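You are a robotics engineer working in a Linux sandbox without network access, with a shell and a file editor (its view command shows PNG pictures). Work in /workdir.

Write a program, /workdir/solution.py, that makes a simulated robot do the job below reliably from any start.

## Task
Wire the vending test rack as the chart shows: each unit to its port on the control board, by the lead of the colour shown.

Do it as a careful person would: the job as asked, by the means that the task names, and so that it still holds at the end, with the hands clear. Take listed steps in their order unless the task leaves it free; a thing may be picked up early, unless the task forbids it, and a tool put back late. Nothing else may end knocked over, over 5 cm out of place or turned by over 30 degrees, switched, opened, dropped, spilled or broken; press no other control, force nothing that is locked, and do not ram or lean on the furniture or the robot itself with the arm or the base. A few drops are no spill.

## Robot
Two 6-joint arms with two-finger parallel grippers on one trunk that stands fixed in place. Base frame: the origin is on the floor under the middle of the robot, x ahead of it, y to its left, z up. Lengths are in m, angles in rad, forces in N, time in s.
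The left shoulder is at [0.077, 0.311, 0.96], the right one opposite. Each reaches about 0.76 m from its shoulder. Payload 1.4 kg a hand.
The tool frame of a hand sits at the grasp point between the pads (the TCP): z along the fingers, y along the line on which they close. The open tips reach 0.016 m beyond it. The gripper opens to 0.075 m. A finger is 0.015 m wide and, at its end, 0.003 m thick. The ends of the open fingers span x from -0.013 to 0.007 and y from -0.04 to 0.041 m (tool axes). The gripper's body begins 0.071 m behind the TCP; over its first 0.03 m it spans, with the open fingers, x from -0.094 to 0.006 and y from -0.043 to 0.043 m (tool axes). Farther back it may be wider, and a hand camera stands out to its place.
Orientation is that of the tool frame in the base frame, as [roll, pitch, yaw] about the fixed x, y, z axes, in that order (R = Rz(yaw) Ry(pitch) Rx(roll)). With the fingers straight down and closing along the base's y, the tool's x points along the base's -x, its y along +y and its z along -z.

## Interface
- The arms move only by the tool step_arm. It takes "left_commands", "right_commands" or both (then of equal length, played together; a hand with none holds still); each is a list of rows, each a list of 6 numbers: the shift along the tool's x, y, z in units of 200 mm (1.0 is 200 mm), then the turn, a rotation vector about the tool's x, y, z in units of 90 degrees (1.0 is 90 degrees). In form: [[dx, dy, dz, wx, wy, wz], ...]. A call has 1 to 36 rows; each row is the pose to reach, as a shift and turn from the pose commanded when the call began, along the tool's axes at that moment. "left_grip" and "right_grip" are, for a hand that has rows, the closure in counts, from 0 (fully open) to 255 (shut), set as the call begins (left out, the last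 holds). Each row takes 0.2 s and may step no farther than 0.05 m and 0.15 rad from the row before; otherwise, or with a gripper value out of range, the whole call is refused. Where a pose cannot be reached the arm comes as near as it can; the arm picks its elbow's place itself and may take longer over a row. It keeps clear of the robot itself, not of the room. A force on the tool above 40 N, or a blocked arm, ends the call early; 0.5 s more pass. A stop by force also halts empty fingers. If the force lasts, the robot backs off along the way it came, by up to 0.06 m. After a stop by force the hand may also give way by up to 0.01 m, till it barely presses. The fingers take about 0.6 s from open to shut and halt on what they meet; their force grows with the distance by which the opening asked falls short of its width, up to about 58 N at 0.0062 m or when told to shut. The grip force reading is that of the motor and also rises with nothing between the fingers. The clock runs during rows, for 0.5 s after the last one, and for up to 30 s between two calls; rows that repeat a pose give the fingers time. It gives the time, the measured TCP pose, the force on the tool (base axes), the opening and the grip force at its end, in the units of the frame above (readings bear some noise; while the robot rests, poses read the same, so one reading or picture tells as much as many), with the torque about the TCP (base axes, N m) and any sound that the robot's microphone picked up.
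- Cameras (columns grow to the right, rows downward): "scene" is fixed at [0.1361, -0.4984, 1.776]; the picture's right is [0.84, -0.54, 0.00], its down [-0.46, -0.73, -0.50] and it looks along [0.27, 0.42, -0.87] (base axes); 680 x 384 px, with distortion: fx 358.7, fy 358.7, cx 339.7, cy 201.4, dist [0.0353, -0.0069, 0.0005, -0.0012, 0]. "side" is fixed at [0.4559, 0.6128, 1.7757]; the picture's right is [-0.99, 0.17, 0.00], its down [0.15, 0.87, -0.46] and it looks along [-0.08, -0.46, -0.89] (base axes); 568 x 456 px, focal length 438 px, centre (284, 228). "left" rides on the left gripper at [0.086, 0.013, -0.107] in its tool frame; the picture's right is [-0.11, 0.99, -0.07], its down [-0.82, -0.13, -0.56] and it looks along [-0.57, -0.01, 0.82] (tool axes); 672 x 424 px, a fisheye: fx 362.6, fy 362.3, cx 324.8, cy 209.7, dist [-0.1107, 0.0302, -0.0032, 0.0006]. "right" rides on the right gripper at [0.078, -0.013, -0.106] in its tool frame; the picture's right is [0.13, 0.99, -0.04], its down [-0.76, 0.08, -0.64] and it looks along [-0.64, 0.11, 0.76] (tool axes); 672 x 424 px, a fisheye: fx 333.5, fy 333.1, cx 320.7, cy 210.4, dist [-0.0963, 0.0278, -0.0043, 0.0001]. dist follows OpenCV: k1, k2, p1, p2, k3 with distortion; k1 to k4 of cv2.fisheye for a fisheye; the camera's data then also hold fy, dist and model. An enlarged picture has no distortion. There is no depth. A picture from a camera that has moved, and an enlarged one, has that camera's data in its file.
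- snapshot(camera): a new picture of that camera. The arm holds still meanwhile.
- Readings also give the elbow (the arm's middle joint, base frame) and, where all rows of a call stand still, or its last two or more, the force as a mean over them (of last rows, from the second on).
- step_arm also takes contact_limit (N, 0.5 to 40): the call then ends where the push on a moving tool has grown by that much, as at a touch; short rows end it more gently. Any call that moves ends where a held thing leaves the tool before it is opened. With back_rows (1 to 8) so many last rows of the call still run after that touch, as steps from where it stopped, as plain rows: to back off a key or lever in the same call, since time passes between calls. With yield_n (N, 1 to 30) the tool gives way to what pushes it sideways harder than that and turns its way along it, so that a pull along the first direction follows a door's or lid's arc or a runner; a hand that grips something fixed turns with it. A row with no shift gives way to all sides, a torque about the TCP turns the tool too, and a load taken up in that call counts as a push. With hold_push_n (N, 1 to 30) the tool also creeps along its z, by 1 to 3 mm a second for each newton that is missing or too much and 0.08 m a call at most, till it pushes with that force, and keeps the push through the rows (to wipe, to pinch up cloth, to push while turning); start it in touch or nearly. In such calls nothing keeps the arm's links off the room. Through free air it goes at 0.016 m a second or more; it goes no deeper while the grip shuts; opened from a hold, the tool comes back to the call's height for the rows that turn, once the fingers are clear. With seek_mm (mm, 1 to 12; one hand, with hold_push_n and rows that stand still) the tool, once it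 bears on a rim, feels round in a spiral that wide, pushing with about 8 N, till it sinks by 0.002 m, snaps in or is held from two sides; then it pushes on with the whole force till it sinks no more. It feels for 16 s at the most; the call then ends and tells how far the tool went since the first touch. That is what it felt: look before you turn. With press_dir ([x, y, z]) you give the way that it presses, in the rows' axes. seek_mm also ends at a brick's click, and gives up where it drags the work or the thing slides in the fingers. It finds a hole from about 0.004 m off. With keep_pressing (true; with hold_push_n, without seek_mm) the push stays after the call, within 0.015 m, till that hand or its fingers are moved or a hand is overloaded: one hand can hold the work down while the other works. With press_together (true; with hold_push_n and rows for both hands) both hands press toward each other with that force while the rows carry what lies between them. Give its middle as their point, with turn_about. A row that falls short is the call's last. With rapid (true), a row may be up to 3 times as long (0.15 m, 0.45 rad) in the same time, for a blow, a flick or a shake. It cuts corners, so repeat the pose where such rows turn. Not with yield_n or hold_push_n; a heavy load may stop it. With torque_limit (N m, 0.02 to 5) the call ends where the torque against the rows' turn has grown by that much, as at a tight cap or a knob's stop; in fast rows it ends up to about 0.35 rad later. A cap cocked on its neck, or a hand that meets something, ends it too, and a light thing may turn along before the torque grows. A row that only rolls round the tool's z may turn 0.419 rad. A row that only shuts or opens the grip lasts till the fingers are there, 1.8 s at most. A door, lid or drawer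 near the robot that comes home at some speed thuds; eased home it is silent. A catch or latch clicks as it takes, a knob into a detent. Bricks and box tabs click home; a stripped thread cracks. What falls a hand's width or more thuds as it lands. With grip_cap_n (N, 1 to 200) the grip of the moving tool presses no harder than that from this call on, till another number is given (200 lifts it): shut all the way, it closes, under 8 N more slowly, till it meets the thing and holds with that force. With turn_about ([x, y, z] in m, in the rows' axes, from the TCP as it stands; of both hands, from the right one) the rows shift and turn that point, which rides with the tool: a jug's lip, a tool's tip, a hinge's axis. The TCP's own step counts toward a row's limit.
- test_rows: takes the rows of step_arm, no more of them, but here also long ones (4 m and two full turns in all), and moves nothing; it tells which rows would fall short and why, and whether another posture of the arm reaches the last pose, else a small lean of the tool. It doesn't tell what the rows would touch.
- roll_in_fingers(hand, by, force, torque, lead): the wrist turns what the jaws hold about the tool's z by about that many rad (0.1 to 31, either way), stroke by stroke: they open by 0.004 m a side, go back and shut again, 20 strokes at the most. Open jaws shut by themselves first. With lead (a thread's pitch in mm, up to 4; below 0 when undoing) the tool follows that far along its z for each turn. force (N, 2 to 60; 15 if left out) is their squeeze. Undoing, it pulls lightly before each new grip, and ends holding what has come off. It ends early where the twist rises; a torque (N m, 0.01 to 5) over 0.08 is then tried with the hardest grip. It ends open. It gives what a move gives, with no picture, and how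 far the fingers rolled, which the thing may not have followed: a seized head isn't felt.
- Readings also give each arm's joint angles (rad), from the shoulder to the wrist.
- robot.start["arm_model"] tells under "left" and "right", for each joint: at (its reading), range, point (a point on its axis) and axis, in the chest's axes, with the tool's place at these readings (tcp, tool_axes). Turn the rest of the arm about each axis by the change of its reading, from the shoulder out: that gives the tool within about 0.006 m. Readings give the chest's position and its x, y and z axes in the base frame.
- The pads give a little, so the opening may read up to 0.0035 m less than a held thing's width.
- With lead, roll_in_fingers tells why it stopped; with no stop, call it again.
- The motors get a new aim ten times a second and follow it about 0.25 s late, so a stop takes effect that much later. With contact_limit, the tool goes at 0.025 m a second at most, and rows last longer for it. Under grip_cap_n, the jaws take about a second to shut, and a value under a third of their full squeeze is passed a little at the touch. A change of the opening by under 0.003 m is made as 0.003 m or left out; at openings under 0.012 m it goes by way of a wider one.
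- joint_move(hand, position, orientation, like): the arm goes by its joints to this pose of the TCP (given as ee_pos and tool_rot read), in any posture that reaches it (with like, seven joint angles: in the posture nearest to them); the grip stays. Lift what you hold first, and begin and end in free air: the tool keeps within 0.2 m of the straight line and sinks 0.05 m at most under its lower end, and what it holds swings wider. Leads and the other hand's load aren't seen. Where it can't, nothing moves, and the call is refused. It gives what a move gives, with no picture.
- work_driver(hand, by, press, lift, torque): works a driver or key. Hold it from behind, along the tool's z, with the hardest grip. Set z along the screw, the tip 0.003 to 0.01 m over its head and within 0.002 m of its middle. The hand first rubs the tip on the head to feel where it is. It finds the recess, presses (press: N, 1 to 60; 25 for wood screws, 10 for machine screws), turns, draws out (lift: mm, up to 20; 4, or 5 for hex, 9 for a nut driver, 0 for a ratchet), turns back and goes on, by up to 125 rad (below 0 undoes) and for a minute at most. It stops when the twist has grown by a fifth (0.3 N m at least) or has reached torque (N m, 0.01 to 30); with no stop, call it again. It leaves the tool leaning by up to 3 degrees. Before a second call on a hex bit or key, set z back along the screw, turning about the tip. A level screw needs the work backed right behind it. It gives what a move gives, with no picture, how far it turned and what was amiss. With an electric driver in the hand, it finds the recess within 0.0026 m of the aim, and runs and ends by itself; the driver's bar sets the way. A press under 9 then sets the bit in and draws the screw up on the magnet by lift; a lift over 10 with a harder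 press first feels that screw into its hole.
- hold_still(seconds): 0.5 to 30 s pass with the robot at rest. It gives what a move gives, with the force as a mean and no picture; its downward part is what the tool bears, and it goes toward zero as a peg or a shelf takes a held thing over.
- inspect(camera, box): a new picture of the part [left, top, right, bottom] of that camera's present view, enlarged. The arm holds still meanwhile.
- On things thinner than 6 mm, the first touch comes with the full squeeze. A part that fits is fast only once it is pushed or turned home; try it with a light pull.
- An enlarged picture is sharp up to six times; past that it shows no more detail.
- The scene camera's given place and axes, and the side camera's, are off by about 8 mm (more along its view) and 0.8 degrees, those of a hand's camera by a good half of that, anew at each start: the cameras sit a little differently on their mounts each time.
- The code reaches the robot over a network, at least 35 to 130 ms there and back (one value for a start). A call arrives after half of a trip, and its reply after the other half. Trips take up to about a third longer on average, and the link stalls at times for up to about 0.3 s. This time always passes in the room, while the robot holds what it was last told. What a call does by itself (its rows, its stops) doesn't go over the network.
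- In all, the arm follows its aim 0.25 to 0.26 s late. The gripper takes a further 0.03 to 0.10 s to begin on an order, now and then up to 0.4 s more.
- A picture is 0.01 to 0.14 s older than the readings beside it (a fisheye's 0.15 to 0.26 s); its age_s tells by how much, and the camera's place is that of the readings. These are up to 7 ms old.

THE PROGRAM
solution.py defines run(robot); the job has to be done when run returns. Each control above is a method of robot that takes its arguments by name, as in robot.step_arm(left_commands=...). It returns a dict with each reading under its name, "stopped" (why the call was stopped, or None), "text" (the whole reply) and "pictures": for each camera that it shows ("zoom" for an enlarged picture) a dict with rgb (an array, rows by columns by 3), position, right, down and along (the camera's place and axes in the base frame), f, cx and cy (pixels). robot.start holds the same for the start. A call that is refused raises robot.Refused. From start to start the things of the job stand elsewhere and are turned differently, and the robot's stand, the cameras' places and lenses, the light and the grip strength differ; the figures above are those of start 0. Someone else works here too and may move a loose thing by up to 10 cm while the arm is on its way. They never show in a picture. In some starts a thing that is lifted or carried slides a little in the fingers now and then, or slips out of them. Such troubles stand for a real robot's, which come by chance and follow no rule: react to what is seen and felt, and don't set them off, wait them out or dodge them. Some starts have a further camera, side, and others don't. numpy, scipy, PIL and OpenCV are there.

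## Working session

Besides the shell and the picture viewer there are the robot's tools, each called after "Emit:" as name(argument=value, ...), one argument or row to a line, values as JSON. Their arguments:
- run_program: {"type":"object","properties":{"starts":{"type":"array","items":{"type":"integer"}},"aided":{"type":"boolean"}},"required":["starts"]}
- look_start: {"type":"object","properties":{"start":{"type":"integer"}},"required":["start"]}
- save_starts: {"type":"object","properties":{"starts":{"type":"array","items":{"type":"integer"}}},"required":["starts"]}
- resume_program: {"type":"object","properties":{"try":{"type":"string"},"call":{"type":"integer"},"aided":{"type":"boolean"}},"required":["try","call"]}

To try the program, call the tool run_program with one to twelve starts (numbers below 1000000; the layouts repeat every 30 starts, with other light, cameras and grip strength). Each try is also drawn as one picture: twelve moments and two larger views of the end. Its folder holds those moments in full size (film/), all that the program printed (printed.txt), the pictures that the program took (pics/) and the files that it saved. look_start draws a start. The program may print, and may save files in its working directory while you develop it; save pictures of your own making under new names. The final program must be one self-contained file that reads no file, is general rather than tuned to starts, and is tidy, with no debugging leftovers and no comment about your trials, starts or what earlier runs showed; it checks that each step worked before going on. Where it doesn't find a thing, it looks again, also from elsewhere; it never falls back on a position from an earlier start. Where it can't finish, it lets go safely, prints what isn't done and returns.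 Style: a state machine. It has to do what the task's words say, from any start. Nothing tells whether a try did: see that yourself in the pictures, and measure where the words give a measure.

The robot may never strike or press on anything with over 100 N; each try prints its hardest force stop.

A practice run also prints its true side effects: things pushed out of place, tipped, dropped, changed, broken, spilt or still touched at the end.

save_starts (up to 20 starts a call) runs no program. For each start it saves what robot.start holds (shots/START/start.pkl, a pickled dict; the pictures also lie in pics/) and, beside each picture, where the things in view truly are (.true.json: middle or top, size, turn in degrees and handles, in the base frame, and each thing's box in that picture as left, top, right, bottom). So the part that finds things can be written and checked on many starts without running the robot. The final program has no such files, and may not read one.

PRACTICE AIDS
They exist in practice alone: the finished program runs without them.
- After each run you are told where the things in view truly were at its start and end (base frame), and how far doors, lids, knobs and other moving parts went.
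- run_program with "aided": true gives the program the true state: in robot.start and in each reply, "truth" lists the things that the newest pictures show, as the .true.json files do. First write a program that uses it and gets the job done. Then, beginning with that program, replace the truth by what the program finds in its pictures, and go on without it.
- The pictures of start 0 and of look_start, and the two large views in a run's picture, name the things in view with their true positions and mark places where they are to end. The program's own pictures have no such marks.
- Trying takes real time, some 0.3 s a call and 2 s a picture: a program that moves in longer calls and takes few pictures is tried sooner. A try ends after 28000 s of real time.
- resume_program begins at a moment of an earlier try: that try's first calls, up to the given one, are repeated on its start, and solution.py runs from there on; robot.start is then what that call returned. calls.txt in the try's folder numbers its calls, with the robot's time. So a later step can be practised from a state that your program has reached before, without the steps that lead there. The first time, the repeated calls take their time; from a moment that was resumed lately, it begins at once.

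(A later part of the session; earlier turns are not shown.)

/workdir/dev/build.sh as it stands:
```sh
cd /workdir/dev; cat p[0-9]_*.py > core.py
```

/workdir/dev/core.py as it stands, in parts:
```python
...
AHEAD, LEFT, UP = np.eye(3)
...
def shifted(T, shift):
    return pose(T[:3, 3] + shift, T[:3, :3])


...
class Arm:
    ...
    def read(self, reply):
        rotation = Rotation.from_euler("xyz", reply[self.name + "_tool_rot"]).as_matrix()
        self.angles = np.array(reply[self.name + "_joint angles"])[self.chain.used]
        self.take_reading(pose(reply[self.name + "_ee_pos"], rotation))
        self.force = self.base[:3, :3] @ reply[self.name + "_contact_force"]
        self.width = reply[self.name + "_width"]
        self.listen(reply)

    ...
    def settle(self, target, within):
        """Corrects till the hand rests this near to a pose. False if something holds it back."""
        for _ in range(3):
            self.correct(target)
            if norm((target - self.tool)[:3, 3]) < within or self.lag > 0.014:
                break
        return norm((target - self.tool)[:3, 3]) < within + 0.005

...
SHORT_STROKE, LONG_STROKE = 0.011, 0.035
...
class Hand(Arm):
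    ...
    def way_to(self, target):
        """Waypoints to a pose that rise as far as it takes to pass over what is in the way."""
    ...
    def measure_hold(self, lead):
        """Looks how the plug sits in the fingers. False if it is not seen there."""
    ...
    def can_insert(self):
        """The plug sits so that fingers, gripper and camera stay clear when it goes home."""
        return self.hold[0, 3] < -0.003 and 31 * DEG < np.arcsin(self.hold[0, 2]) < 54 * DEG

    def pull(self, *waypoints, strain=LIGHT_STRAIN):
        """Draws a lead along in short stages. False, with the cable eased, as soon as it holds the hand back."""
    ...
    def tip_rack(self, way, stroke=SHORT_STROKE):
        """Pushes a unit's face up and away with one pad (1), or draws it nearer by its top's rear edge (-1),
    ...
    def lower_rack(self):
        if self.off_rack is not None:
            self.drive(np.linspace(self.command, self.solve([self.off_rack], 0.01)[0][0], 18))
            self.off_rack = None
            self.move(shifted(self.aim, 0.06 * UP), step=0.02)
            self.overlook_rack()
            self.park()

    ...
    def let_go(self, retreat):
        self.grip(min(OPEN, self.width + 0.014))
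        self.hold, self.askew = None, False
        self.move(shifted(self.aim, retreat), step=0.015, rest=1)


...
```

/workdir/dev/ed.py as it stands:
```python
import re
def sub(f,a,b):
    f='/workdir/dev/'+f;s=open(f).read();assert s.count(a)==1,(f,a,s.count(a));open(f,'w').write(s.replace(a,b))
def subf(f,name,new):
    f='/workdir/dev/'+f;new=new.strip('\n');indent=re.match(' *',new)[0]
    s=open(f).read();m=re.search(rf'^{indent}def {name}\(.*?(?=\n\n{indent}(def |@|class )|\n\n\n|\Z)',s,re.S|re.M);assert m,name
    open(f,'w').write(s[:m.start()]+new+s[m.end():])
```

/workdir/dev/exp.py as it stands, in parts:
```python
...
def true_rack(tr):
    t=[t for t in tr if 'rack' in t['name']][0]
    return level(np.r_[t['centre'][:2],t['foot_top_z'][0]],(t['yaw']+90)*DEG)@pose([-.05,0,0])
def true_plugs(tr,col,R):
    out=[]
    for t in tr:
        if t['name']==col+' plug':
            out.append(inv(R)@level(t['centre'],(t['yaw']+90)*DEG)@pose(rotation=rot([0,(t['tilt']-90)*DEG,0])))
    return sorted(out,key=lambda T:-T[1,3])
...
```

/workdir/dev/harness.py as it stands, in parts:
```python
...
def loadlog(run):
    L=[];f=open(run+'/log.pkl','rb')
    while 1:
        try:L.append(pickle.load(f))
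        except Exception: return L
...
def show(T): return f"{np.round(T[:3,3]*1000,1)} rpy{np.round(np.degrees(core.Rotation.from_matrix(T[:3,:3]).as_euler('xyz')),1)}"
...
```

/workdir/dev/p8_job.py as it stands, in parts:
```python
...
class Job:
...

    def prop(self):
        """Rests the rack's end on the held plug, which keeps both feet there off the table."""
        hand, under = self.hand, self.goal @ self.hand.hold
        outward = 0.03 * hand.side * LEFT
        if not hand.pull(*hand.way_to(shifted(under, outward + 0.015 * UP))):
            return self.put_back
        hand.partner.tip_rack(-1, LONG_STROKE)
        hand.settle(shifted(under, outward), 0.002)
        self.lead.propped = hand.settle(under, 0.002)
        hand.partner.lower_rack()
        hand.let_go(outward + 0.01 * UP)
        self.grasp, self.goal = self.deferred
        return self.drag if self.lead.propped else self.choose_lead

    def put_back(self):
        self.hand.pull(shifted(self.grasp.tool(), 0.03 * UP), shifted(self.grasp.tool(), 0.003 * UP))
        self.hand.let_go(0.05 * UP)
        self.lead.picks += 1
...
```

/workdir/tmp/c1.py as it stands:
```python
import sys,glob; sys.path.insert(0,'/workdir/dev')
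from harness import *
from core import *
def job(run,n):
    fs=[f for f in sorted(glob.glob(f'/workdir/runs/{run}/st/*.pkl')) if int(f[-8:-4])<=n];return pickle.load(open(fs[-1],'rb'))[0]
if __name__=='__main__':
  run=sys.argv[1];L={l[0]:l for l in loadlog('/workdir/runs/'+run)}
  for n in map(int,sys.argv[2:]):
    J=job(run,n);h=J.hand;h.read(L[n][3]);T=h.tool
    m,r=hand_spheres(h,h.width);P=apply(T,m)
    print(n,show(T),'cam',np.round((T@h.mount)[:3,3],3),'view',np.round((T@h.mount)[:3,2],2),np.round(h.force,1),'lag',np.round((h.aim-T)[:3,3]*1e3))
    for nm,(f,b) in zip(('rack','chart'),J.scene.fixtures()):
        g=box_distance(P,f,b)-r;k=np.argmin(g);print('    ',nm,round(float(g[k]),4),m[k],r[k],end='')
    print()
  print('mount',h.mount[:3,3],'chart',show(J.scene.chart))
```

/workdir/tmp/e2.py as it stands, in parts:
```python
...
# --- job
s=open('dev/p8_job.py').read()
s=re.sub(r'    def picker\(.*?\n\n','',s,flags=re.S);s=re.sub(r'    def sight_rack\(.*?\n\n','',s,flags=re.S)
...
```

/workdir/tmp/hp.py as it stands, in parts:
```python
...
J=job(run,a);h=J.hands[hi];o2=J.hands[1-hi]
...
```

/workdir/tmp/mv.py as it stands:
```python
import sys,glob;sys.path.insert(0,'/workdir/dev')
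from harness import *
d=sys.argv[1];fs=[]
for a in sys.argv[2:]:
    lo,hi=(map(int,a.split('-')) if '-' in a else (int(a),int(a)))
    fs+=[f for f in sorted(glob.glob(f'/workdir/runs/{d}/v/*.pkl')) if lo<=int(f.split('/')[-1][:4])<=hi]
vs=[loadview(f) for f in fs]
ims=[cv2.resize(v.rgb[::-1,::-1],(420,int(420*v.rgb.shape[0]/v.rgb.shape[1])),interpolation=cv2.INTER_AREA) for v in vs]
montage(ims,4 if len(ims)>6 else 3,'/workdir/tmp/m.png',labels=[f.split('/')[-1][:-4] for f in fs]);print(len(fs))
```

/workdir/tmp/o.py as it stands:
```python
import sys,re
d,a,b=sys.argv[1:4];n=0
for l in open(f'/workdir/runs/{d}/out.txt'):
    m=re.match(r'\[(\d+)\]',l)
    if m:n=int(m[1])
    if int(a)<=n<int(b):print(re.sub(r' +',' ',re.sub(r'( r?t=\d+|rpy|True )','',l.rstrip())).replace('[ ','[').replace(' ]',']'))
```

View /workdir/tmp/m.png

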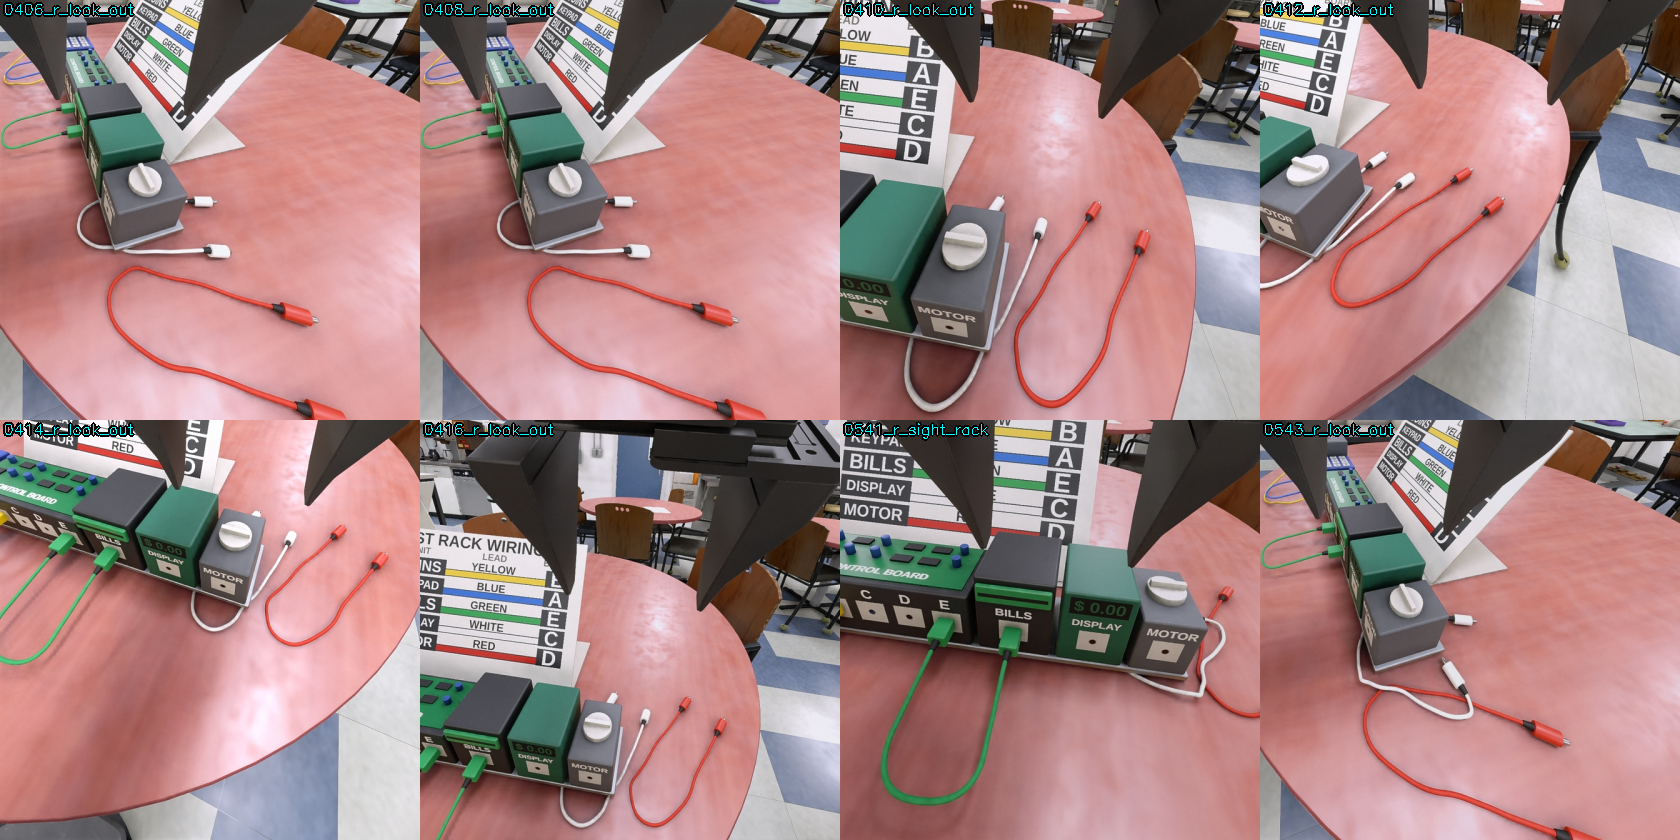

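```bash
cd /workdir/tmp && cat hp.py; cat > pr2.py <<'E'
from c1 import *
from exp import true_rack,true_plugs
import re
for run in sys.argv[1:]:
    L=loadlog('/workdir/runs/'+run);txt=open(f'/workdir/runs/{run}/out.txt').read()
    R=[t for l in L for t in l[3].get('truth') or [] if 'rack' in t['name'] and not t.get('tilt')][0]
    for m in re.finditer(r'\[(\d+)\][^\n]* PROP white(.*?)\n\[(\d+)\]',txt,re.S):
        n0=int(m[1]);J=job(run,n0);h=J.hand;print(run,n0,'hold',show(h.hold),'pitch',round(J.grasp.pitch,2),show(J.grasp.twist)[-16:],re.findall(r'tip_rack (\S+ \[.*?\])',m[2])[-1],re.findall(r'settle (.*)',m[2]))
        prev=None
        for n,name,k,o,dt in L:
            if n0-4<n<=int(m[3]):
                if 'right_ee_pos' in o:h.read(o)
                tp=true_plugs(o['truth'],'white',true_rack([R])) if name!='step_arm' and o.get('truth') else None
                if 'right_commands' in k or len(k.get('left_commands',[]))>15 or tp:print('  ',n,name[:4],'R' if 'right_commands' in k else 'L',show(h.held),np.round(h.force),h.width,show(min(tp,key=lambda p:p[1,3])) if tp else '',o.get('heard') or '')
E
python3 pr2.py 065_start6 065_start66 065_start36 065_start306 | tr -s ' '
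```

```text
import sys; sys.path.insert(0,'/workdir/tmp')
from c1 import *
run,a,b,hi=sys.argv[1],int(sys.argv[2]),int(sys.argv[3]),int(sys.argv[4])
J=job(run,a);h=J.hands[hi];o2=J.hands[1-hi]
for n,name,k,o,dt in loadlog('/workdir/runs/'+run):
    if a<n<=b and name=='step_arm':
        h.read(o);o2.read(o)
        print(n,'LR'['right_commands' in k],'t%.1f'%o['clock'],np.round(h.tool[:3,3]*1e3,1),'lean %.0f'%np.degrees(np.arcsin(h.tool[0,2])),np.round(h.force),'| other',np.round(o2.tool[:3,3]*1e3),o2.width,o.get('heard') or '')
065_start6 425 hold [-10.9 0. 10.4] rpy[180. 43. 180.] pitch 0.29 rpy[ 0. 0. 24.] 26.0 [ 55.5 253.1 147. ] ['True [ 1.7 -0.1 0.5]', 'True [-0. -2.8 -1.5]']
 422 step R [ 125.1 -350.9 4.8] rpy[ 7. 14.8 12.2] [ 2. -1. -0.] 0.036 
 423 step R [ 121.3 -350.8 3.1] rpy[ 7.2 15.6 12.4] [-2. 2. -0.] 0.036 
 424 step R [ 119.8 -350.9 0.5] rpy[ 7.2 15.8 12.3] [-1. -0. -1.] 0.0127 
 425 step R [ 112.8 -352.7 30.3] rpy[ 7.2 15.9 12.2] [ 6. -1. -1.] 0.0127 
 426 step R [ 112.7 -352.8 30. ] rpy[ 7.2 15.9 12.2] [ 4. -1. -1.] 0.0127 
 427 step R [ 109.5 -352.9 30.1] rpy[ 7.3 13.9 19.1] [17. -2. -2.] 0.0127 
 428 step R [ 104.5 -351.7 28.1] rpy[ 7.2 12.1 26.2] [-11. 2. 0.] 0.0127 
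 429 step R [ 98.8 -351.3 27.4] rpy[ 7. 10.4 33.1] [-3. 1. -2.] 0.0127 
 430 step R [ 94.6 -350.5 27.3] rpy[ 6.3 8.4 40. ] [ 5. -1. 0.] 0.0127 
 431 step R [ 88.5 -349.7 28.8] rpy[ 5.8 6.4 47. ] [-13. 3. 2.] 0.0127 
 432 step R [ 85.1 -348.8 29.8] rpy[ 4.6 4.7 53.8] [10. -3. -1.] 0.0127 
 433 step R [ 78. -348.7 27.7] rpy[ 3.8 3.4 60.9] [ 2. 0. -1.] 0.0127 
 434 step R [ 72.5 -348.8 27. ] rpy[ 2.8 2.1 68. ] [ 4. -0. -1.] 0.0127 
 435 step R [ 66. -347.3 24.6] rpy[ 1.7 1. 74.9] [ 3. -0. -0.] 0.0127 
 436 step R [ 61.8 -347.2 24.3] rpy[-0.3 0.1 81.8] [ 4. -0. 1.] 0.0127 
 437 step R [ 61.6 -347.1 23.9] rpy[-0.2 0.2 81.7] [-2. 3. -0.] 0.0127 
 466 step R [ 60. -348.5 9.6] rpy[-0.1 0.1 82.4] [ 0. -1. 2.] 0.0127 
 467 step R [ 61.8 -349.1 7.5] rpy[-0.4 -0.2 82. ] [2. 0. 2.] 0.0127 
 468 step R [ 60. -323.8 6.7] rpy[-0.5 -0.2 81.5] [ 5. -3. -0.] 0.0127 
 469 step R [ 60.4 -322.4 5.7] rpy[-0.1 0.5 81.9] [-1. -1. 0.] 0.0127 
 470 step R [ 60. -321.8 5.4] rpy[ 0. 0.4 81.7] [-11. 1. 2.] 0.0127 
 471 step L [ 60.5 -323.4 2.2] rpy[-0.3 2.5 82.3] [-0. -0. 0.] 0.0128 
 474 insp L [ 60.5 -323.4 2.1] rpy[-0.3 2.5 82.3] [-0. 0. -0.] 0.0128 [ 66.7 -328.8 8. ] rpy[-0. 3. 83.] 
 476 step R [ 58.5 -319. 4.5] rpy[ 0.3 1. 82.3] [-3. 0. 1.] 0.0268 
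 477 step R [ 56.4 -346.2 14.6] rpy[ 0.9 0.7 82.2] [ 5. -1. -0.] 0.0268 
065_start66 416 hold [-10.9 0. 10.4] rpy[180. 43. 180.] pitch 0.25 rpy[ 0. 0. 35.] 28.0 [ 55.7 253.4 149.7] ['True [0.1 1.3 2.5]', 'True [ 2.4 -1.2 0.5]']
 413 insp L [ 114.6 -353.9 25.5] rpy[ 9.3 12.4 23.9] [17. -2. -2.] 0.0123 [ 129.1 -349.7 10. ] rpy[ 0. -15. -8.] 
 414 step R [ 125.9 -350.8 3.2] rpy[ 8.6 12.1 23.6] [-5. 1. 0.] 0.036 
 415 step R [ 124.4 -349.6 1.9] rpy[ 9.1 12.1 24. ] [-5. 1. 1.] 0.0123 
 416 step R [ 114.6 -353.9 25.5] rpy[ 9.3 12.4 23.9] [17. -2. -2.] 0.0123 
 417 step R [ 114. -353.7 25. ] rpy[ 9.3 12.6 23.7] [ 4. 0. -1.] 0.0123 
 418 step R [ 108.8 -353.6 24.8] rpy[ 8.6 11. 30. ] [-3. 1. -0.] 0.0123 
 419 step R [ 104.1 -351.5 26.9] rpy[ 8.4 9. 36.9] [-11. 3. 0.] 0.0123 
 420 step R [ 97.6 -350. 24.5] rpy[ 7.7 7.2 43.3] [15. -3. -3.] 0.0124 
 421 step R [ 90.8 -350.3 24.2] rpy[ 6.6 5.9 49.6] [-12. 4. 1.] 0.0124 
 422 step R [ 85. -348.9 27.8] rpy[ 5.6 4.2 56.1] [-7. 3. -0.] 0.0124 
 423 step R [ 79.4 -348.3 25.9] rpy[ 4.5 2.9 62.6] [13. -2. -2.] 0.0124 
 424 step R [ 71.7 -347.2 25.9] rpy[ 3.3 1.6 69. ] [-15. 5. 1.] 0.0124 
 425 step R [ 65.7 -346.9 24.7] rpy[ 1.9 0.6 75.5] [-13. 5. 0.] 0.0124 
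 426 step R [ 59.5 -345.7 22.7] rpy[ 0.1 -0.2 82. ] [-14. 4. 1.] 0.0124 
 427 step R [ 59.8 -345.7 23.1] rpy[ 0.1 -0.1 82. ] [-4. 2. -0.] 0.0124 
 459 step R [ 59.7 -349. 10.6] rpy[ 0.3 -0.2 81.9] [-5. 3. 1.] 0.0123 
 460 step R [ 60.2 -347.4 9.4] rpy[ 0.1 -0.7 82. ] [ 5. -1. 3.] 0.0123 
 461 step R [ 60.2 -347.6 9.7] rpy[-0.3 -0.7 81.9] [3. 0. 2.] 0.0123 
 462 step R [ 66.7 -326.1 6.1] rpy[-1.9 0.7 82. ] [-8. 2. 4.] 0.0123 
 463 step R [ 62.5 -320.2 7.5] rpy[-0.5 0.4 82. ] [ 0. -1. 2.] 0.0123 
 464 step R [ 62.5 -320.3 7.5] rpy[-0.5 0.4 82. ] [-0. -0. 1.] 0.0123 
 465 step L [ 63.1 -321.1 3.7] rpy[-0.7 1.1 82.2] [-1. -1. 0.] 0.0123 
 468 insp L [ 63.1 -321. 3.8] rpy[-0.7 1.1 82.2] [ 0. -0. 1.] 0.0123 [ 68.8 -333.7 7. ] rpy[ 0. -2. 82.] 
 470 step R [ 59.3 -320.7 1.8] rpy[ 0.1 1. 82.2] [ 1. -0. 0.] 0.0263 
 471 step R [ 54.5 -347.5 13.3] rpy[ 1.2 0.6 82. ] [-5. 1. 1.] 0.0263 
065_start36 402 hold [-10.9 0. 10.4] rpy[180. 43. 180.] pitch 0.27 rpy[13. 0. 12.] 27.0 [ 52.5 251.8 150.8] ['True [0.5 0.9 0. ]', 'True [-0.1 0.9 -0.9]']
 399 insp L [ 112.3 -352.6 31.5] rpy[16.8 15.7 0.8] [16. -2. -2.] 0.0123 [ 128.2 -352.7 10. ] rpy[ 0. -16. -8.] 
 400 step R [ 121.9 -355.5 7.2] rpy[16.7 15.2 0.7] [-11. 3. 4.] 0.036 
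 401 step R [ 120.8 -354.6 6.2] rpy[16.7 15.5 0.7] [1. 0. 2.] 0.0123 
 402 step R [ 112.3 -352.6 31.5] rpy[16.8 15.7 0.8] [16. -2. -2.] 0.0123 
 403 step R [ 111.7 -354.4 30.3] rpy[16.8 15.8 0.7] [ 5. -1. -1.] 0.0123 
 404 step R [ 108.7 -354.7 31.4] rpy[16.1 13.8 7.4] [ 4. -0. -0.] 0.0123 
 405 step R [ 105.8 -353.8 31.2] rpy[15.2 11.8 14.1] [ 8. -1. -1.] 0.0123 
 406 step R [ 101.6 -353. 29.3] rpy[14.4 9.9 20.6] [-2. 0. 1.] 0.0123 
 407 step R [ 97.9 -352.2 31.5] rpy[13.7 7.7 27.5] [10. -2. -2.] 0.0123 
 408 step R [ 94.2 -351.2 31.1] rpy[12.2 5.9 34.4] [-5. 2. 1.] 0.0123 
 409 step R [ 89.4 -348.7 30.8] rpy[10.9 4.6 41.1] [11. -2. -2.] 0.0123 
 410 step R [ 84.2 -349.1 29.8] rpy[ 9.4 3.2 47.7] [-11. 3. 1.] 0.0123 
 411 step R [ 79.1 -348.8 27.1] rpy[ 7.6 2.3 54.5] [-7. 3. 0.] 0.0123 
 412 step R [ 74.1 -348.3 25.7] rpy[ 6. 1.3 61.5] [-9. 4. 1.] 0.0123 
 413 step R [ 69.3 -348. 24.5] rpy[ 4.1 0.6 68.3] [-15. 5. 2.] 0.0122 
 414 step R [ 65.4 -347.2 23.1] rpy[ 2.3 0.3 74.9] [13. -1. -2.] 0.0123 
 415 step R [ 60.6 -346.2 22.8] rpy[-0. -0.2 81.8] [12. -3. -2.] 0.0123 
 416 step R [ 59.4 -345.9 21.1] rpy[ 0.2 -0.2 81.7] [1. 1. 0.] 0.0123 
 446 step R [ 61.3 -348.6 9.4] rpy[-0. -0.2 82.2] [ 2. 0. -0.] 0.0123 
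 447 step R [ 60.5 -348.1 7.1] rpy[-0.4 -0.2 82.1] [ 4. -1. 1.] 0.0123 
 448 step R [ 62.6 -326.9 5.7] rpy[-0.3 0.1 81.5] [-9. 1. 2.] 0.0123 
 449 step R [ 59.9 -318.2 6. ] rpy[-0.5 0.5 82.3] [-12. 2. 2.] 0.0122 
 450 step L [ 60.7 -318.7 5.9] rpy[-0.7 0.8 82.2] [-3. 0. 1.] 0.0125 
 453 insp L [ 60.7 -318.6 5.9] rpy[-0.7 0.8 82.3] [-2. -0. 2.] 0.0125 [ 67.6 -321.7 7. ] rpy[-0. -1. 83.] 
 455 step R [ 60.5 -318.7 6.4] rpy[-0.7 0.8 82.3] [-3. 1. -0.] 0.0265 
 456 step R [ 56.8 -345.4 17.5] rpy[ 0.4 0.6 82.3] [-4. 1. 0.] 0.0265 
065_start306 381 hold [-10.9 0. 10.4] rpy[180. 43. 180.] pitch 0.27 rpy[ 0. 0. 24.] 27.0 [ 53. 251.5 149.9] ['True [1.2 1. 2.1]', 'False [ 3.9 -10.8 1.7]']
 378 insp L [ 113.6 -356.2 30.1] rpy[ 7.1 14.7 15.2] [ 6. -0. -1.] 0.0124 [ 128.2 -352.7 10. ] rpy[ 0. -17. -5.] 
 379 step R [ 120.1 -354.8 5. ] rpy[ 6.9 14.5 15.6] [-9. 1. 1.] 0.0358 
 380 step R [ 119.7 -354.6 5.4] rpy[ 7.1 14.7 15.3] [-4. 1. 0.] 0.0124 
 381 step R [ 113.6 -356.2 30.1] rpy[ 7.1 14.7 15.2] [ 6. -0. -1.] 0.0124 
 382 step R [ 113.2 -356.1 29.8] rpy[ 7.1 14.8 15.2] [ 2. -0. -1.] 0.0124 
 383 step R [ 108.1 -357.2 29.2] rpy[ 6.9 13.3 21.6] [10. -1. -2.] 0.0124 
 384 step R [ 105.1 -355.5 29.2] rpy[ 6.6 11.3 28.6] [ 9. -2. -2.] 0.0124 
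 385 step R [ 99.4 -354.7 28. ] rpy[ 6.6 9.5 35.2] [15. -2. -1.] 0.0124 
 386 step R [ 95.5 -353.3 27.6] rpy[ 6. 7.7 41.7] [11. -1. -1.] 0.0124 
 387 step R [ 90.1 -352.6 30.6] rpy[ 5.3 6.2 48.4] [-6. 1. -0.] 0.0124 
 388 step R [ 84.6 -351.3 28.7] rpy[ 4.5 4.8 55.3] [ 1. -1. 1.] 0.0124 
 389 step R [ 79. -350.1 27. ] rpy[ 3.6 3.5 61.7] [-12. 4. 1.] 0.0124 
 390 step R [ 73.1 -350.4 25.3] rpy[ 2.3 2.4 68.3] [ 8. -2. -1.] 0.0124 
 391 step R [ 68.3 -349. 25.7] rpy[ 0.8 0.8 75.1] [ 5. -0. -0.] 0.0124 
 392 step R [ 61.3 -348.5 22.7] rpy[-0.1 -0. 81.9] [-9. 4. 1.] 0.0124 
 393 step R [ 61.5 -348.5 22.9] rpy[-0.1 -0. 81.9] [-4. 1. -0.] 0.0124 
 426 step R [ 61.2 -347.9 10. ] rpy[-0.3 -0.4 81.8] [-3. 1. 1.] 0.0122 
 427 step R [ 61.1 -348.4 9.5] rpy[-0.1 -0.2 82.3] [-5. 2. 1.] 0.0122 
 428 step R [ 61.3 -347.9 9.1] rpy[-0.6 -0.4 81.9] [ 4. -0. 2.] 0.012 
 429 step R [ 64.1 -330. 8.6] rpy[-1. 0.6 81.6] [ 9. -6. 1.] 0.012 
 430 step L [ 64.1 -329.8 8.2] rpy[-1. 0.8 81.6] [ 4. -3. 2.] 0.0122 
 433 insp L [ 64.4 -329.8 8.1] rpy[-1.1 0.8 81.6] [ 3. -3. 2.] 0.0124 [ 69.8 -331.7 7. ] rpy[-0. -2. 79.] 
 435 step R [ 58.9 -325.8 3.3] rpy[-0.1 0.7 82. ] [-1. -1. -0.] 0.0264 
 436 step R [ 58.8 -352. 12.9] rpy[ 0.7 0.7 81.9] [-1. 1. 1.] 0.0264 
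065_start306 457 hold [-10.9 0. 10.4] rpy[180. 43. 180.] pitch 0.37 .] rpy[0. 0. 0.] 25.0 [ 8.8 259.1 140.5] ['True [-0.6 0.9 -1.9]', 'False [ -1.8 -15.4 -1.3]']
 454 insp L [ 48.1 -359.3 34.7] rpy[ 0.7 21.5 52.2] [ 3. -1. -0.] 0.0124 [ 63.2 -357.8 11. ] rpy[ 0. -22. 44.] 
 455 step R [ 54.2 -355.6 8.4] rpy[ 0.1 20.9 52.2] [-5. -0. 1.] 0.0358 
 456 step R [ 54.6 -355.8 8.9] rpy[ 0.3 21.1 51.9] [-3. 1. -0.] 0.0124 
 457 step R [ 48.1 -359.3 34.7] rpy[ 0.7 21.5 52.2] [ 3. -1. -0.] 0.0124 
 458 step R [ 48. -359.2 34.4] rpy[ 0.9 21.5 52.3] [ 3. 1. -1.] 0.0124 
 459 step R [ 50.8 -357.9 36.9] rpy[ 1.1 17.3 57.7] [-4. 1. 0.] 0.0124 
 460 step R [ 54.3 -355.3 32.6] rpy[ 1.4 12.9 64.1] [12. -1. -1.] 0.0124 
 461 step R [ 55.6 -353.2 28.6] rpy[ 1.4 8.9 69.9] [-7. 2. 1.] 0.0124 
 462 step R [ 59.1 -351.3 24.8] rpy[ 0.9 4.4 75.8] [12. -3. -1.] 0.0124 
 463 step R [ 59.6 -349.2 20.4] rpy[ 0.2 0.5 81.7] [-10. 4. 1.] 0.0124 
 464 step R [ 59.7 -349.2 20.6] rpy[ 0.2 0.5 81.7] [-7. 2. -0.] 0.0124 
 490 step R [ 61.4 -348.8 9.4] rpy[-0.2 -0.1 82.3] [-0. -0. 1.] 0.0124 
 491 step R [ 59.7 -347.9 5.1] rpy[-0.1 -0.4 82.2] [ 3. -1. 0.] 0.0124 
 492 step R [ 59.4 -348. 5.2] rpy[ 0.1 -0.4 82. ] [ 4. -1. -0.] 0.0124 
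 493 step R [ 58.3 -334.6 5.5] rpy[ 0.5 0.7 80.8] [ 3. -5. 1.] 0.0124 
 494 step L [ 58.5 -334.7 5.4] rpy[ 0.3 0.8 80.8] [ 3. -4. 1.] 0.0124 
 497 insp L [ 58.5 -334.7 5.4] rpy[ 0.4 0.9 80.9] [ 3. -5. 1.] 0.0124 [ 65.9 -337.8 7. ] rpy[ 0. -1. 81.] 
 499 step R [ 58. -326.3 5.4] rpy[ 0.5 0.9 81.8] [-1. 0. -0.] 0.0264 
 500 step R [ 59. -353.7 19.6] rpy[ 0.3 0.8 81.7] [-11. 3. 1.] 0.0264 
065_start306 522 hold [-10.9 0. 10.4] rpy[180. 43. 180.] pitch 0.21 .] rpy[0. 0. 0.] 30.0 [ 49.4 251.4 153.9] ['True [ 0.1 1.3 -2.2]', 'True [ 0.2 0.4 -0.9]']
 519 step R [ 59.4 -336.7 9.3] rpy[-0.3 11.6 74.7] [-0. -0. 1.] 0.036 
 520 step R [ 58.9 -337.1 7.3] rpy[-0.2 12.3 74.8] [ 2. -2. 2.] 0.036 
 521 step R [ 58.7 -337.2 7.1] rpy[-0.2 12.3 74.8] [-1. -1. 0.] 0.0124 
 522 step R [ 51.6 -340.4 27.2] rpy[ 1.2 12.6 75.1] [-3. 1. -1.] 0.0124 
 523 step R [ 51.7 -340.3 27.3] rpy[ 1.2 12.6 75.1] [-0. 1. -1.] 0.0124 
 524 step R [ 53.8 -346. 31.7] rpy[-0.1 6.5 78. ] [11. -3. -1.] 0.0124 
 525 step R [ 49. -349.2 21.8] rpy[-0. 0.5 81.7] [-1. -0. -0.] 0.0124 
 526 step R [ 59.7 -351.1 22.4] rpy[-0.1 0.2 81.7] [-12. 3. 0.] 0.0124 
 558 step R [ 60.4 -349.6 9. ] rpy[-0.2 0.3 81.9] [ 1. -0. 0.] 0.0124 
 559 step R [ 58.8 -348. 5.2] rpy[ 0.5 -0.5 82.2] [-4. 2. 1.] 0.0124 
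 560 step R [ 60.2 -347.6 4.9] rpy[ 0. -0.5 81.9] [ 4. -1. 1.] 0.0124 
 561 step R [ 58.3 -320.2 5.1] rpy[ 0.1 0. 82.1] [ 4. -2. -1.] 0.0124 
 562 step R [ 60.9 -320. 8.6] rpy[-0.2 -0. 82. ] [-1. -0. 1.] 0.0124 
 563 step R [ 60.2 -318.6 6.1] rpy[-0.1 -0. 82. ] [ 5. -3. 0.] 0.0124 
 564 step L [ 60.5 -319.7 4.9] rpy[-0.3 0.4 82.1] [ 3. -1. -1.] 0.0122 
 567 insp L [ 60.7 -319.7 4.9] rpy[-0.3 0.4 82.1] [ 4. -1. -0.] 0.0122 [ 70.6 -318.7 7. ] rpy[ 0. 0. 82.] 
 569 step R [ 61.4 -319.5 5.8] rpy[-0.7 0.5 82.2] [ 4. -1. -1.] 0.0262 
 570 step R [ 60.7 -348.4 21. ] rpy[-0.3 0.5 81.9] [-4. 1. -0.] 0.0262 
```

```bash
cd /workdir/dev && python3 - <<'E'
from ed import *
subf('p8_job.py','prop','''
    def prop(self):
        """Rests the rack's end on the held plug, which keeps both feet there off the table."""
        hand, under, outward = self.hand, self.goal, 0.03 * self.hand.side * LEFT
        self.goal = shifted(under, outward)
        if not hand.pull(*hand.way_to(shifted(self.goal, 0.015 * UP) @ hand.hold)):
            return self.put_back
        if not hand.measure_hold(self.lead) or not hand.can_insert():
            return self.lay_down
        hand.partner.tip_rack(-1, LONG_STROKE)
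        hand.settle(self.goal @ hand.hold, 0.002)
        self.lead.propped = hand.settle(under @ hand.hold, 0.002)
        hand.partner.lower_rack()
        hand.let_go(outward + 0.01 * UP)
        self.grasp, self.goal = self.deferred
        return self.drag if self.lead.propped else self.choose_lead
''')
E
sh build.sh; cd ..; python3 tmp/o.py 065_start38 290 420 | grep -vE "tip_rack|press|sight_rack" | cut -c1-200 | head -60
```

```text
[290] LAND yellow None
[292] CARRY yellow None
 measure_hold w 0.0169 [-9.3 0.6 11.6] [-179.4 40.2 -179.]
[295] LAY_DOWN yellow None
[298] CHOOSE_LEAD yellow None ([-71.5 314.9 10.] [-0. -12. -8.], [-28.6 207.7 7.] [0. 0. 13.])
[298] LOCATE yellow None
[302] PLAN yellow None ([-71.5 314.9 10.] [-0. -12. -8.], [-28.6 207.7 7.] [0. 0. 13.])
 plan_grasp None
 plan_grasp None
 plan_grasp (twist [0. 0. 0.] hold [-10.3 0. 11.] [180. 40. 180.] open 0.040 plug [-71.5 316.6 2.8] [5.6 9.3 -7.9], [-13. 268. 45.] [0. 0. 0.])
[302] PICK yellow COINS
 confirm ([-75.1 317.8 11.] [-0.3 12.2 -8.2], 0.94)
 settle [-2.4 -0.4 0.1]
 confirm ([-74.7 316.3 10.9] [-0.3 12.3 -8.4], 0.93)
 settle [-0.1 -0.6 0.2]
[309] CARRY yellow COINS
 measure_hold w 0.0169 [-11.5 0.6 11.3] [-179.8 39.5 -179.4]
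[313] ALIGN yellow COINS
 measure_hold w 0.0169 [-10.8 0.5 10.9] [-179.8 39.8 -179.4]
[318] ENTER yellow COINS ([-27.7 267.7 45.] [0. 0. 0.], [-25.6 204.7 7.] [0. 0. 27.])
[322] PUSH yellow COINS
 !! left None snap [-21.3 269.9 58.1] [-179.9 40.5 -179.4] [-16.6 -1.7 1.1]
[331] CHECK yellow COINS ([-10.7 267. 45.] [0. 0. 0.], [-23.5 202.7 7.] [0. 0. 33.])
 in_socket [-13.8 267.8 45.] [0.4 0.5 0.1]
[334] CHOOSE_LEAD yellow COINS ([-10.7 267. 45.] [0. 0. 0.], [-23.5 202.7 7.] [0. 0. 33.])
[334] LOCATE yellow COINS
[338] PLAN yellow COINS ([-10.7 267. 45.] [0. 0. 0.], [-23.5 202.7 7.] [0. 0. 33.])
 plan_grasp None
 plan_grasp None
 plan_grasp None
[338] PLAN_DRAG yellow None
 plan_grasp (twist [0. 0. 0.] hold [-8. 0. 12.6] [180. 30. 180.] open 0.034 plug [-64.4 177.2 3.5] [0. 0. 24.1], [-139.7 157.2 12.] [0. 0. 6.])
[348] DRAG yellow None ([-10.7 267. 45.] [0. 0. 0.], [-23.5 202.7 7.] [0. 0. 33.])
 settle [0.6 -0.5 0.3]
 pull False [-80. 163. 41.]
[358] FREE yellow None
 pull [-80. 170. 31.]
 pull False [-72. 181. 36.]
 pull False [-72. 182. 37.]
[382] FREE yellow None
 pull False [-76. 189. 38.]
 pull False [-76. 191. 36.]
 pull False [-75. 191. 36.]
[415] FREE yellow None
 pull False [-73. 187. 38.]
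 pull False [-72. 188. 36.]
 pull False [-71. 189. 36.]
```

```bash
cd /workdir && python3 tmp/mv.py 065_start38 300-302 336-346; python3 tmp/o.py 065_start68 300 370 | grep -E "^\[" | cut -c1-150 | head -20; cat dev/p6_scene.py
```

```text
8
[316] LAND yellow None
[318] CARRY yellow None
[321] LAY_DOWN yellow None
[324] CHOOSE_LEAD yellow None ([-69.5 314. 9.] [-0. -13. -8.], [-29.5 200.6 7.] [0. 0. 9.])
[324] LOCATE yellow None
[328] PLAN yellow None ([-69.5 314. 9.] [-0. -13. -8.], [-29.5 200.6 7.] [0. 0. 9.])
[328] PICK yellow COINS
[335] CARRY yellow COINS
[339] ALIGN yellow COINS
[344] ENTER yellow COINS ([-28.7 267.7 45.] [0. 0. 0.], [-27.5 198.7 7.] [0. 0. 19.])
[348] PUSH yellow COINS
[356] CHECK yellow COINS ([-11.7 268. 45.] [0. 0. -2.], [-24.4 196.7 7.] [0. 0. 27.])
[359] CHOOSE_LEAD yellow COINS ([-11.7 268. 45.] [0. 0. -2.], [-24.4 196.7 7.] [0. 0. 27.])
[359] LOCATE yellow COINS
[363] PLAN yellow COINS ([-11.7 268. 45.] [0. 0. -2.], [-24.4 196.7 7.] [0. 0. 27.])
[363] PLAN_DRAG yellow None
# ---------------------------------------------------------------------------------------------- room for the hand

FINGER_PROFILE = np.array([[-0.094, -0.070], [-0.094, -0.061], [-0.077, -0.057], [-0.057, -0.047], [-0.040, -0.033],
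                           [-0.023, -0.015], [-0.013, 0], [0, 0.016], [0.006, 0.016], [0.006, 0], [0.006, -0.02],
                           [0.006, -0.045], [0.006, -0.070]])


def hand_spheres(arm, width):
    """Middles (in the tool's frame) and radii of spheres that stand for fingers, gripper body and camera."""
    profile = np.concatenate([FINGER_PROFILE, (FINGER_PROFILE[1:] + FINGER_PROFILE[:-1]) / 2])
    fingers = [[x, sign * (width / 2 + np.interp(-z, [-0.016, 0, 0.06], [0.003, 0.006, 0.025])), z, 0]
               for x, z in profile for sign in (-1, 1)]
    body = itertools.product((-0.072, -0.044, -0.016), (-0.022, 0.022), (-0.093, -0.125), [0.024])
    wrist = [[-0.044, 0, z, 0.04] for z in (-0.16, -0.2, -0.24)] + [[-0.135, 0, -0.17, 0.055]]
    camera = np.linspace([*apply(arm.mount, [0, 0, -0.02]), 0.024], [0, 0, -0.13, 0.012], 5)
    spheres = np.array([*fingers, *body, *wrist, *camera])
    return spheres[:, :3], spheres[:, 3]


def box_distance(points, frame, boxes):
    """The distance from each point to the nearest of these boxes (below zero: inside it)."""
    local = apply(inv(frame), points).astype(np.float32)
    nearest = np.inf
    for low, high in boxes.astype(np.float32):
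        out = np.maximum(low - local, local - high)
        nearest = np.minimum(nearest, norm(np.maximum(out, 0)) + np.minimum(out.max(-1), 0))
    return nearest


def seat(socket):
    """The pose of a plug that is home in this socket."""
    return pose([-BODY_HALF, SOCKETS[socket], SOCKET_HEIGHT])


class Scene:
    """What is known of the things round the rack."""

    def __init__(self):
        self.chart = None
        self.table_middle, self.table_radius = np.zeros(3), 1.0
        self.loose = {colour: [] for colour in INKS}
        self.filled = set()

    def fixtures(self):
        chart = [] if self.chart is None else [(self.chart, CHART_SHEET)]
        return [(np.eye(4), RACK_PARTS), *chart, *[(seat(socket), PLUG_BOX) for socket in self.filled]]

    def others(self, plug):
        return [other for plugs in self.loose.values() for other in plugs if other is not plug]

    def inside_edge(self, places):
        return self.table_radius - norm((places - self.table_middle)[..., :2])

    def on_bare_table(self, places):
        return (self.inside_edge(places) > 0) & (box_distance(places, np.eye(4), RACK_PARTS) > 0.004)

    def hidden(self, view, places):
        """Which places are behind the rack or the chart as this camera sees them."""
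        hidden = np.zeros(len(places), bool)
        for frame, boxes in self.fixtures():
            local = apply(inv(frame), places)[:, None]
            sight = apply(inv(frame), view.camera[:3, 3]) - local
            crossings = (boxes.transpose(1, 0, 2)[:, None] - local) / np.where(sight == 0, 1e-9, sight)
            hidden |= (np.maximum(crossings.min(0).max(-1), 0) < np.minimum(crossings.max(0).min(-1), 1)).any(1)
        return hidden

    def room(self, arm, poses, width, plugs=()):
        """The gap between the hand, at each of these poses, and the rack, the chart and the plugs."""
        middles, radii = hand_spheres(arm, width)
        poses = np.asarray(poses)
        points = middles @ poses[:, :3, :3].transpose(0, 2, 1) + poses[:, None, :3, 3]
        things = self.fixtures() + [(plug, PLUG_BOX) for plug in plugs]
        gaps = [box_distance(points, *thing) for thing in things] + [points[..., 2] + 0.02 * (radii == 0)]
        return (np.min(gaps, 0) - radii).min(1)

    def carry_over(self, change):
        """Moves all that is known into the frame of a rack that stands elsewhere."""
        self.chart = None if self.chart is None else change @ self.chart
        self.table_middle = apply(change, self.table_middle)
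        self.loose = {colour: [change @ plug for plug in plugs] for colour, plugs in self.loose.items()}
```

View /workdir/tmp/m.png

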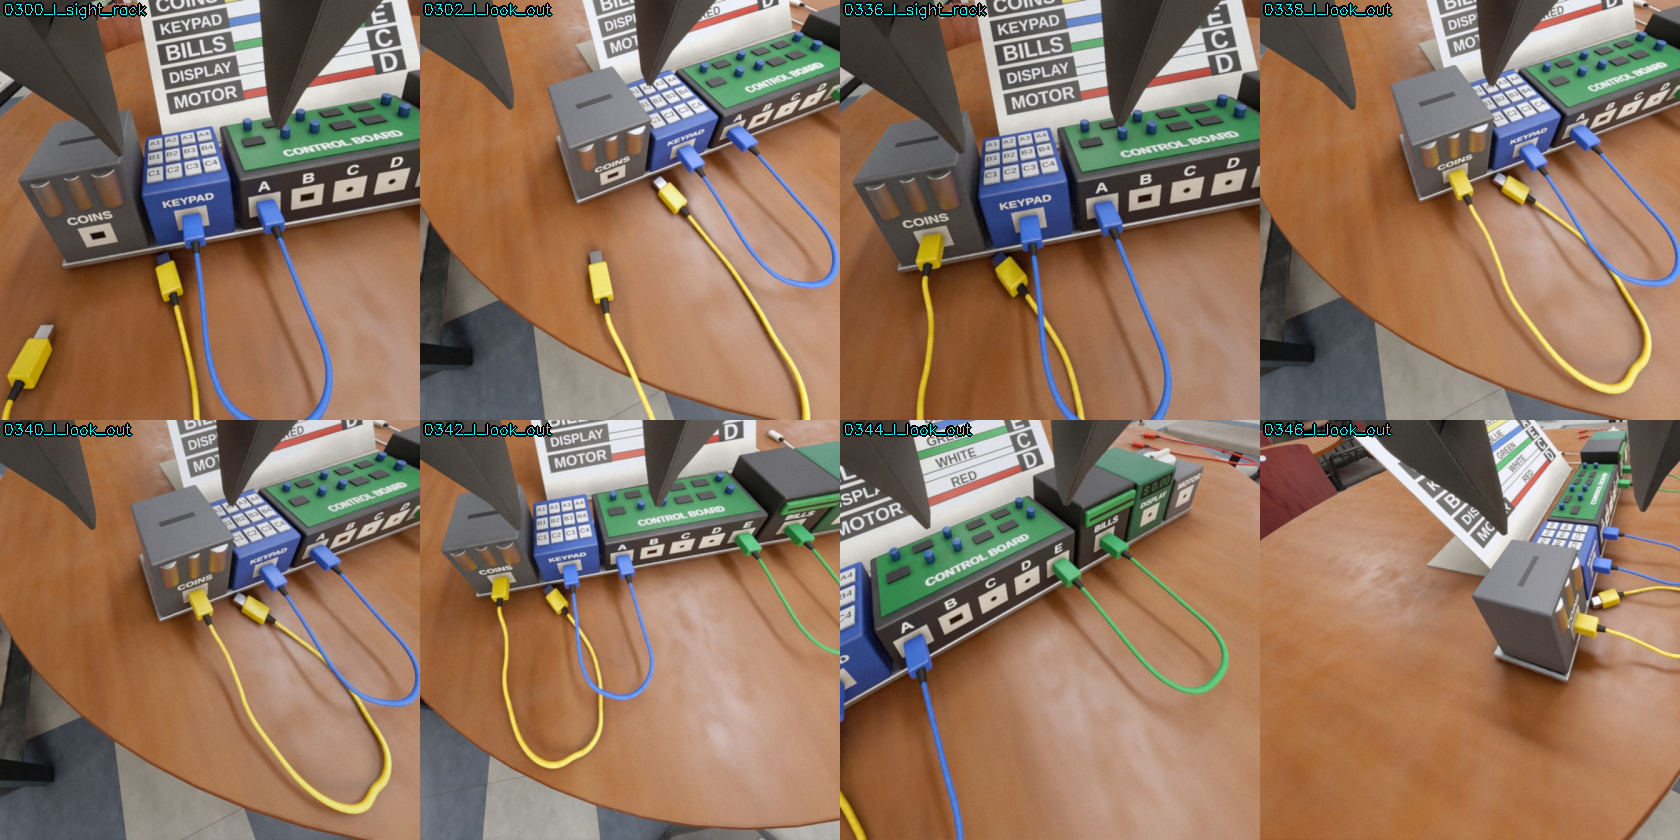

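```bash
cd /workdir && cat > tmp/land.py <<'E'
import re,glob,sys,numpy as np
rows=[]
for d in sorted(glob.glob('/workdir/runs/0[456]*')):
    if d.split('/')[-1][:3] not in sys.argv[1:]: continue
    try: L=[l for l in open(d+'/out.txt') if l.startswith('[')]
    except: continue
    land=None
    for i,l in enumerate(L):
        m=re.match(r'\[(\d+)\] t=\d+ rt=\d+ (\w+) (\w+) (\w+) ?(.*)',l)
        if m[2]=='LAND': land=m[4]
        if m[2]=='PLAN' and land:
            P=[(np.array(a.split(),float),np.array(b.split(),float)) for a,b in re.findall(r'\[([^\]]*)\] rpy\[([^\]]*)\]',m[5])]
            if land=='None': P=sorted(P,key=lambda p:min(np.hypot(p[0][0]+70,abs(p[0][1])-y) for y in(245,315)))[1:]
            else: P=[p for p in P if p[0][2]<35]
            nxt=re.match(r'\S+ \S+ \S+ (\w+)',L[i+1])[1]
            for p in P: rows.append((m[3],land!='None',d.split('/')[-1],p[0][0],p[0][1],p[1][2],nxt))
            land=None
for c in('yellow','white','red'):
    for direct in(True,False):
        R=[r for r in rows if r[:2]==(c,direct)]
        print(c,'direct' if direct else 'staged',len(R),' '.join('%d,%d%s'%(r[3],r[4],'' if r[6]=='PICK' else '!'+r[2]) for r in sorted(R,key=lambda r:r[3])))
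E
python3 tmp/land.py 055 056 059 065; python3 tmp/o.py 065_start1 540 600 | grep -vE "tip_rack|press|sight_rack" | cut -c1-200 | head -40; python3 tmp/mv.py 065_start1 540-585
```

```text
yellow direct 26 -105,248 -105,243 -104,245 -102,246 -101,235 -100,246 -99,251 -99,247 -99,249 -98,247 -98,248 -98,245 -98,250 -97,248 -97,245 -96,249 -96,248 -96,250 -94,232 -94,248 -94,250 -93,219 -93,258 -91,250 139,340 147,411
yellow staged 25 -201,-21 -111,287 -102,298 -97,274 -97,295 -90,219 -87,310 -86,306 -86,306 -84,317 -79,244 -76,306 -72,298!056_start329 -72,239 -69,263 -67,57 -63,279 -60,256 -60,341 -52,250 -49,262 -29,200 -28,207 52,302 161,241
white direct 24 -127,-244 -105,-231 -105,-228 -102,-237 -101,-260 -100,-215 -98,-233 -96,-219 -95,-230 -95,-214 -92,-221 -89,-225 -87,-224 -86,-220 -86,-244 -84,-202 -83,-225 -81,-221 -80,-232 -79,-233 -78,-230 -76,-246 -76,-201 -36,-192
white staged 20 -200,-253 -173,-148 -105,-270 -84,-299 -84,-302 -83,-293 -81,-319 -74,-260 -62,-331 -62,-256 -60,-313 -59,-333 -57,-269 -57,-253 -54,-280 -54,-279 -54,-258 -53,-236 -51,-305 -45,-256
red direct 42 -133,-297 -113,-198 -112,-198 -110,-260 -107,-257 -104,-262 -103,-252 -101,-256 -101,-249 -100,-244 -97,-250 -97,-239 -97,-245 -96,-257 -95,-247 -95,-257 -95,-266 -94,-257 -93,-238 -93,-251 -92,-267 -92,-239 -92,-285 -91,-252 -91,-257 -91,-250 -91,-259 -90,-250 -89,-249 -88,-259 -88,-249 -88,-271 -88,-262 -87,-237 -87,-262 -86,-263 -86,-269 -85,-241 -85,-246 -85,-252 -82,-250 -80,-251
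red staged 6 -103,-277 -92,-285 -85,-278 -79,-272 -63,-282 294,-535!065_start1
[540] HOIST white None
 pull [65. -411. 450.]
[557] LAND white None
[559] CARRY white None
 !! right None thud [-93. -243.7 66.5] [179.8 29.9 165.9] [-0. -0.5 0.6]
 measure_hold w 0.0125 [-9.1 -0.2 12.9] [-179.7 30.3 179.3]
[562] LAY_DOWN white None
 !! right None thud, thud [-75.2 -242.4 25.1] [-180. 30.8 164.5] [-0.3 -0.1 1.]
[565] CHOOSE_LEAD white None ([-213.9 -191.9 -732.] [0. -3. -146.], [-242.6 -269. -732.] [0. 0. 148.])
[565] LOCATE white None
 confirm ([261.7 347.7 7.5] [1.8 -8. 51.], 0.54)
 confirm ([-104.3 171.4 10.7] [1. 14. -73.8], 0.31)
 confirm ([235.7 -502.4 5.7] [-1.5 -0.3 -121.3], 0.41)
 confirm ([444.6 -598.3 3.5] [-2.2 1.4 -33.8], 0.41)
 confirm ([390.8 -589.8 6.4] [-0.8 4.2 -129.8], 0.35)
[586] CHOOSE_LEAD white None ([-213.9 -191.9 -732.] [0. -3. -146.], [-242.6 -269. -732.] [0. 0. 148.])
[586] LOCATE white None
 confirm ([-106.8 168.1 5.6] [4.1 -2.4 -80.9], 0.44)
 confirm ([313.3 -181. 8.7] [1.8 14.3 16.6], 0.37)
 confirm ([237.7 -501.2 6.1] [1. -3.5 -119.8], 0.43)
 confirm ([166.1 -189.1 -7.1] [0. 0. -71.8], 0.00)
13
```

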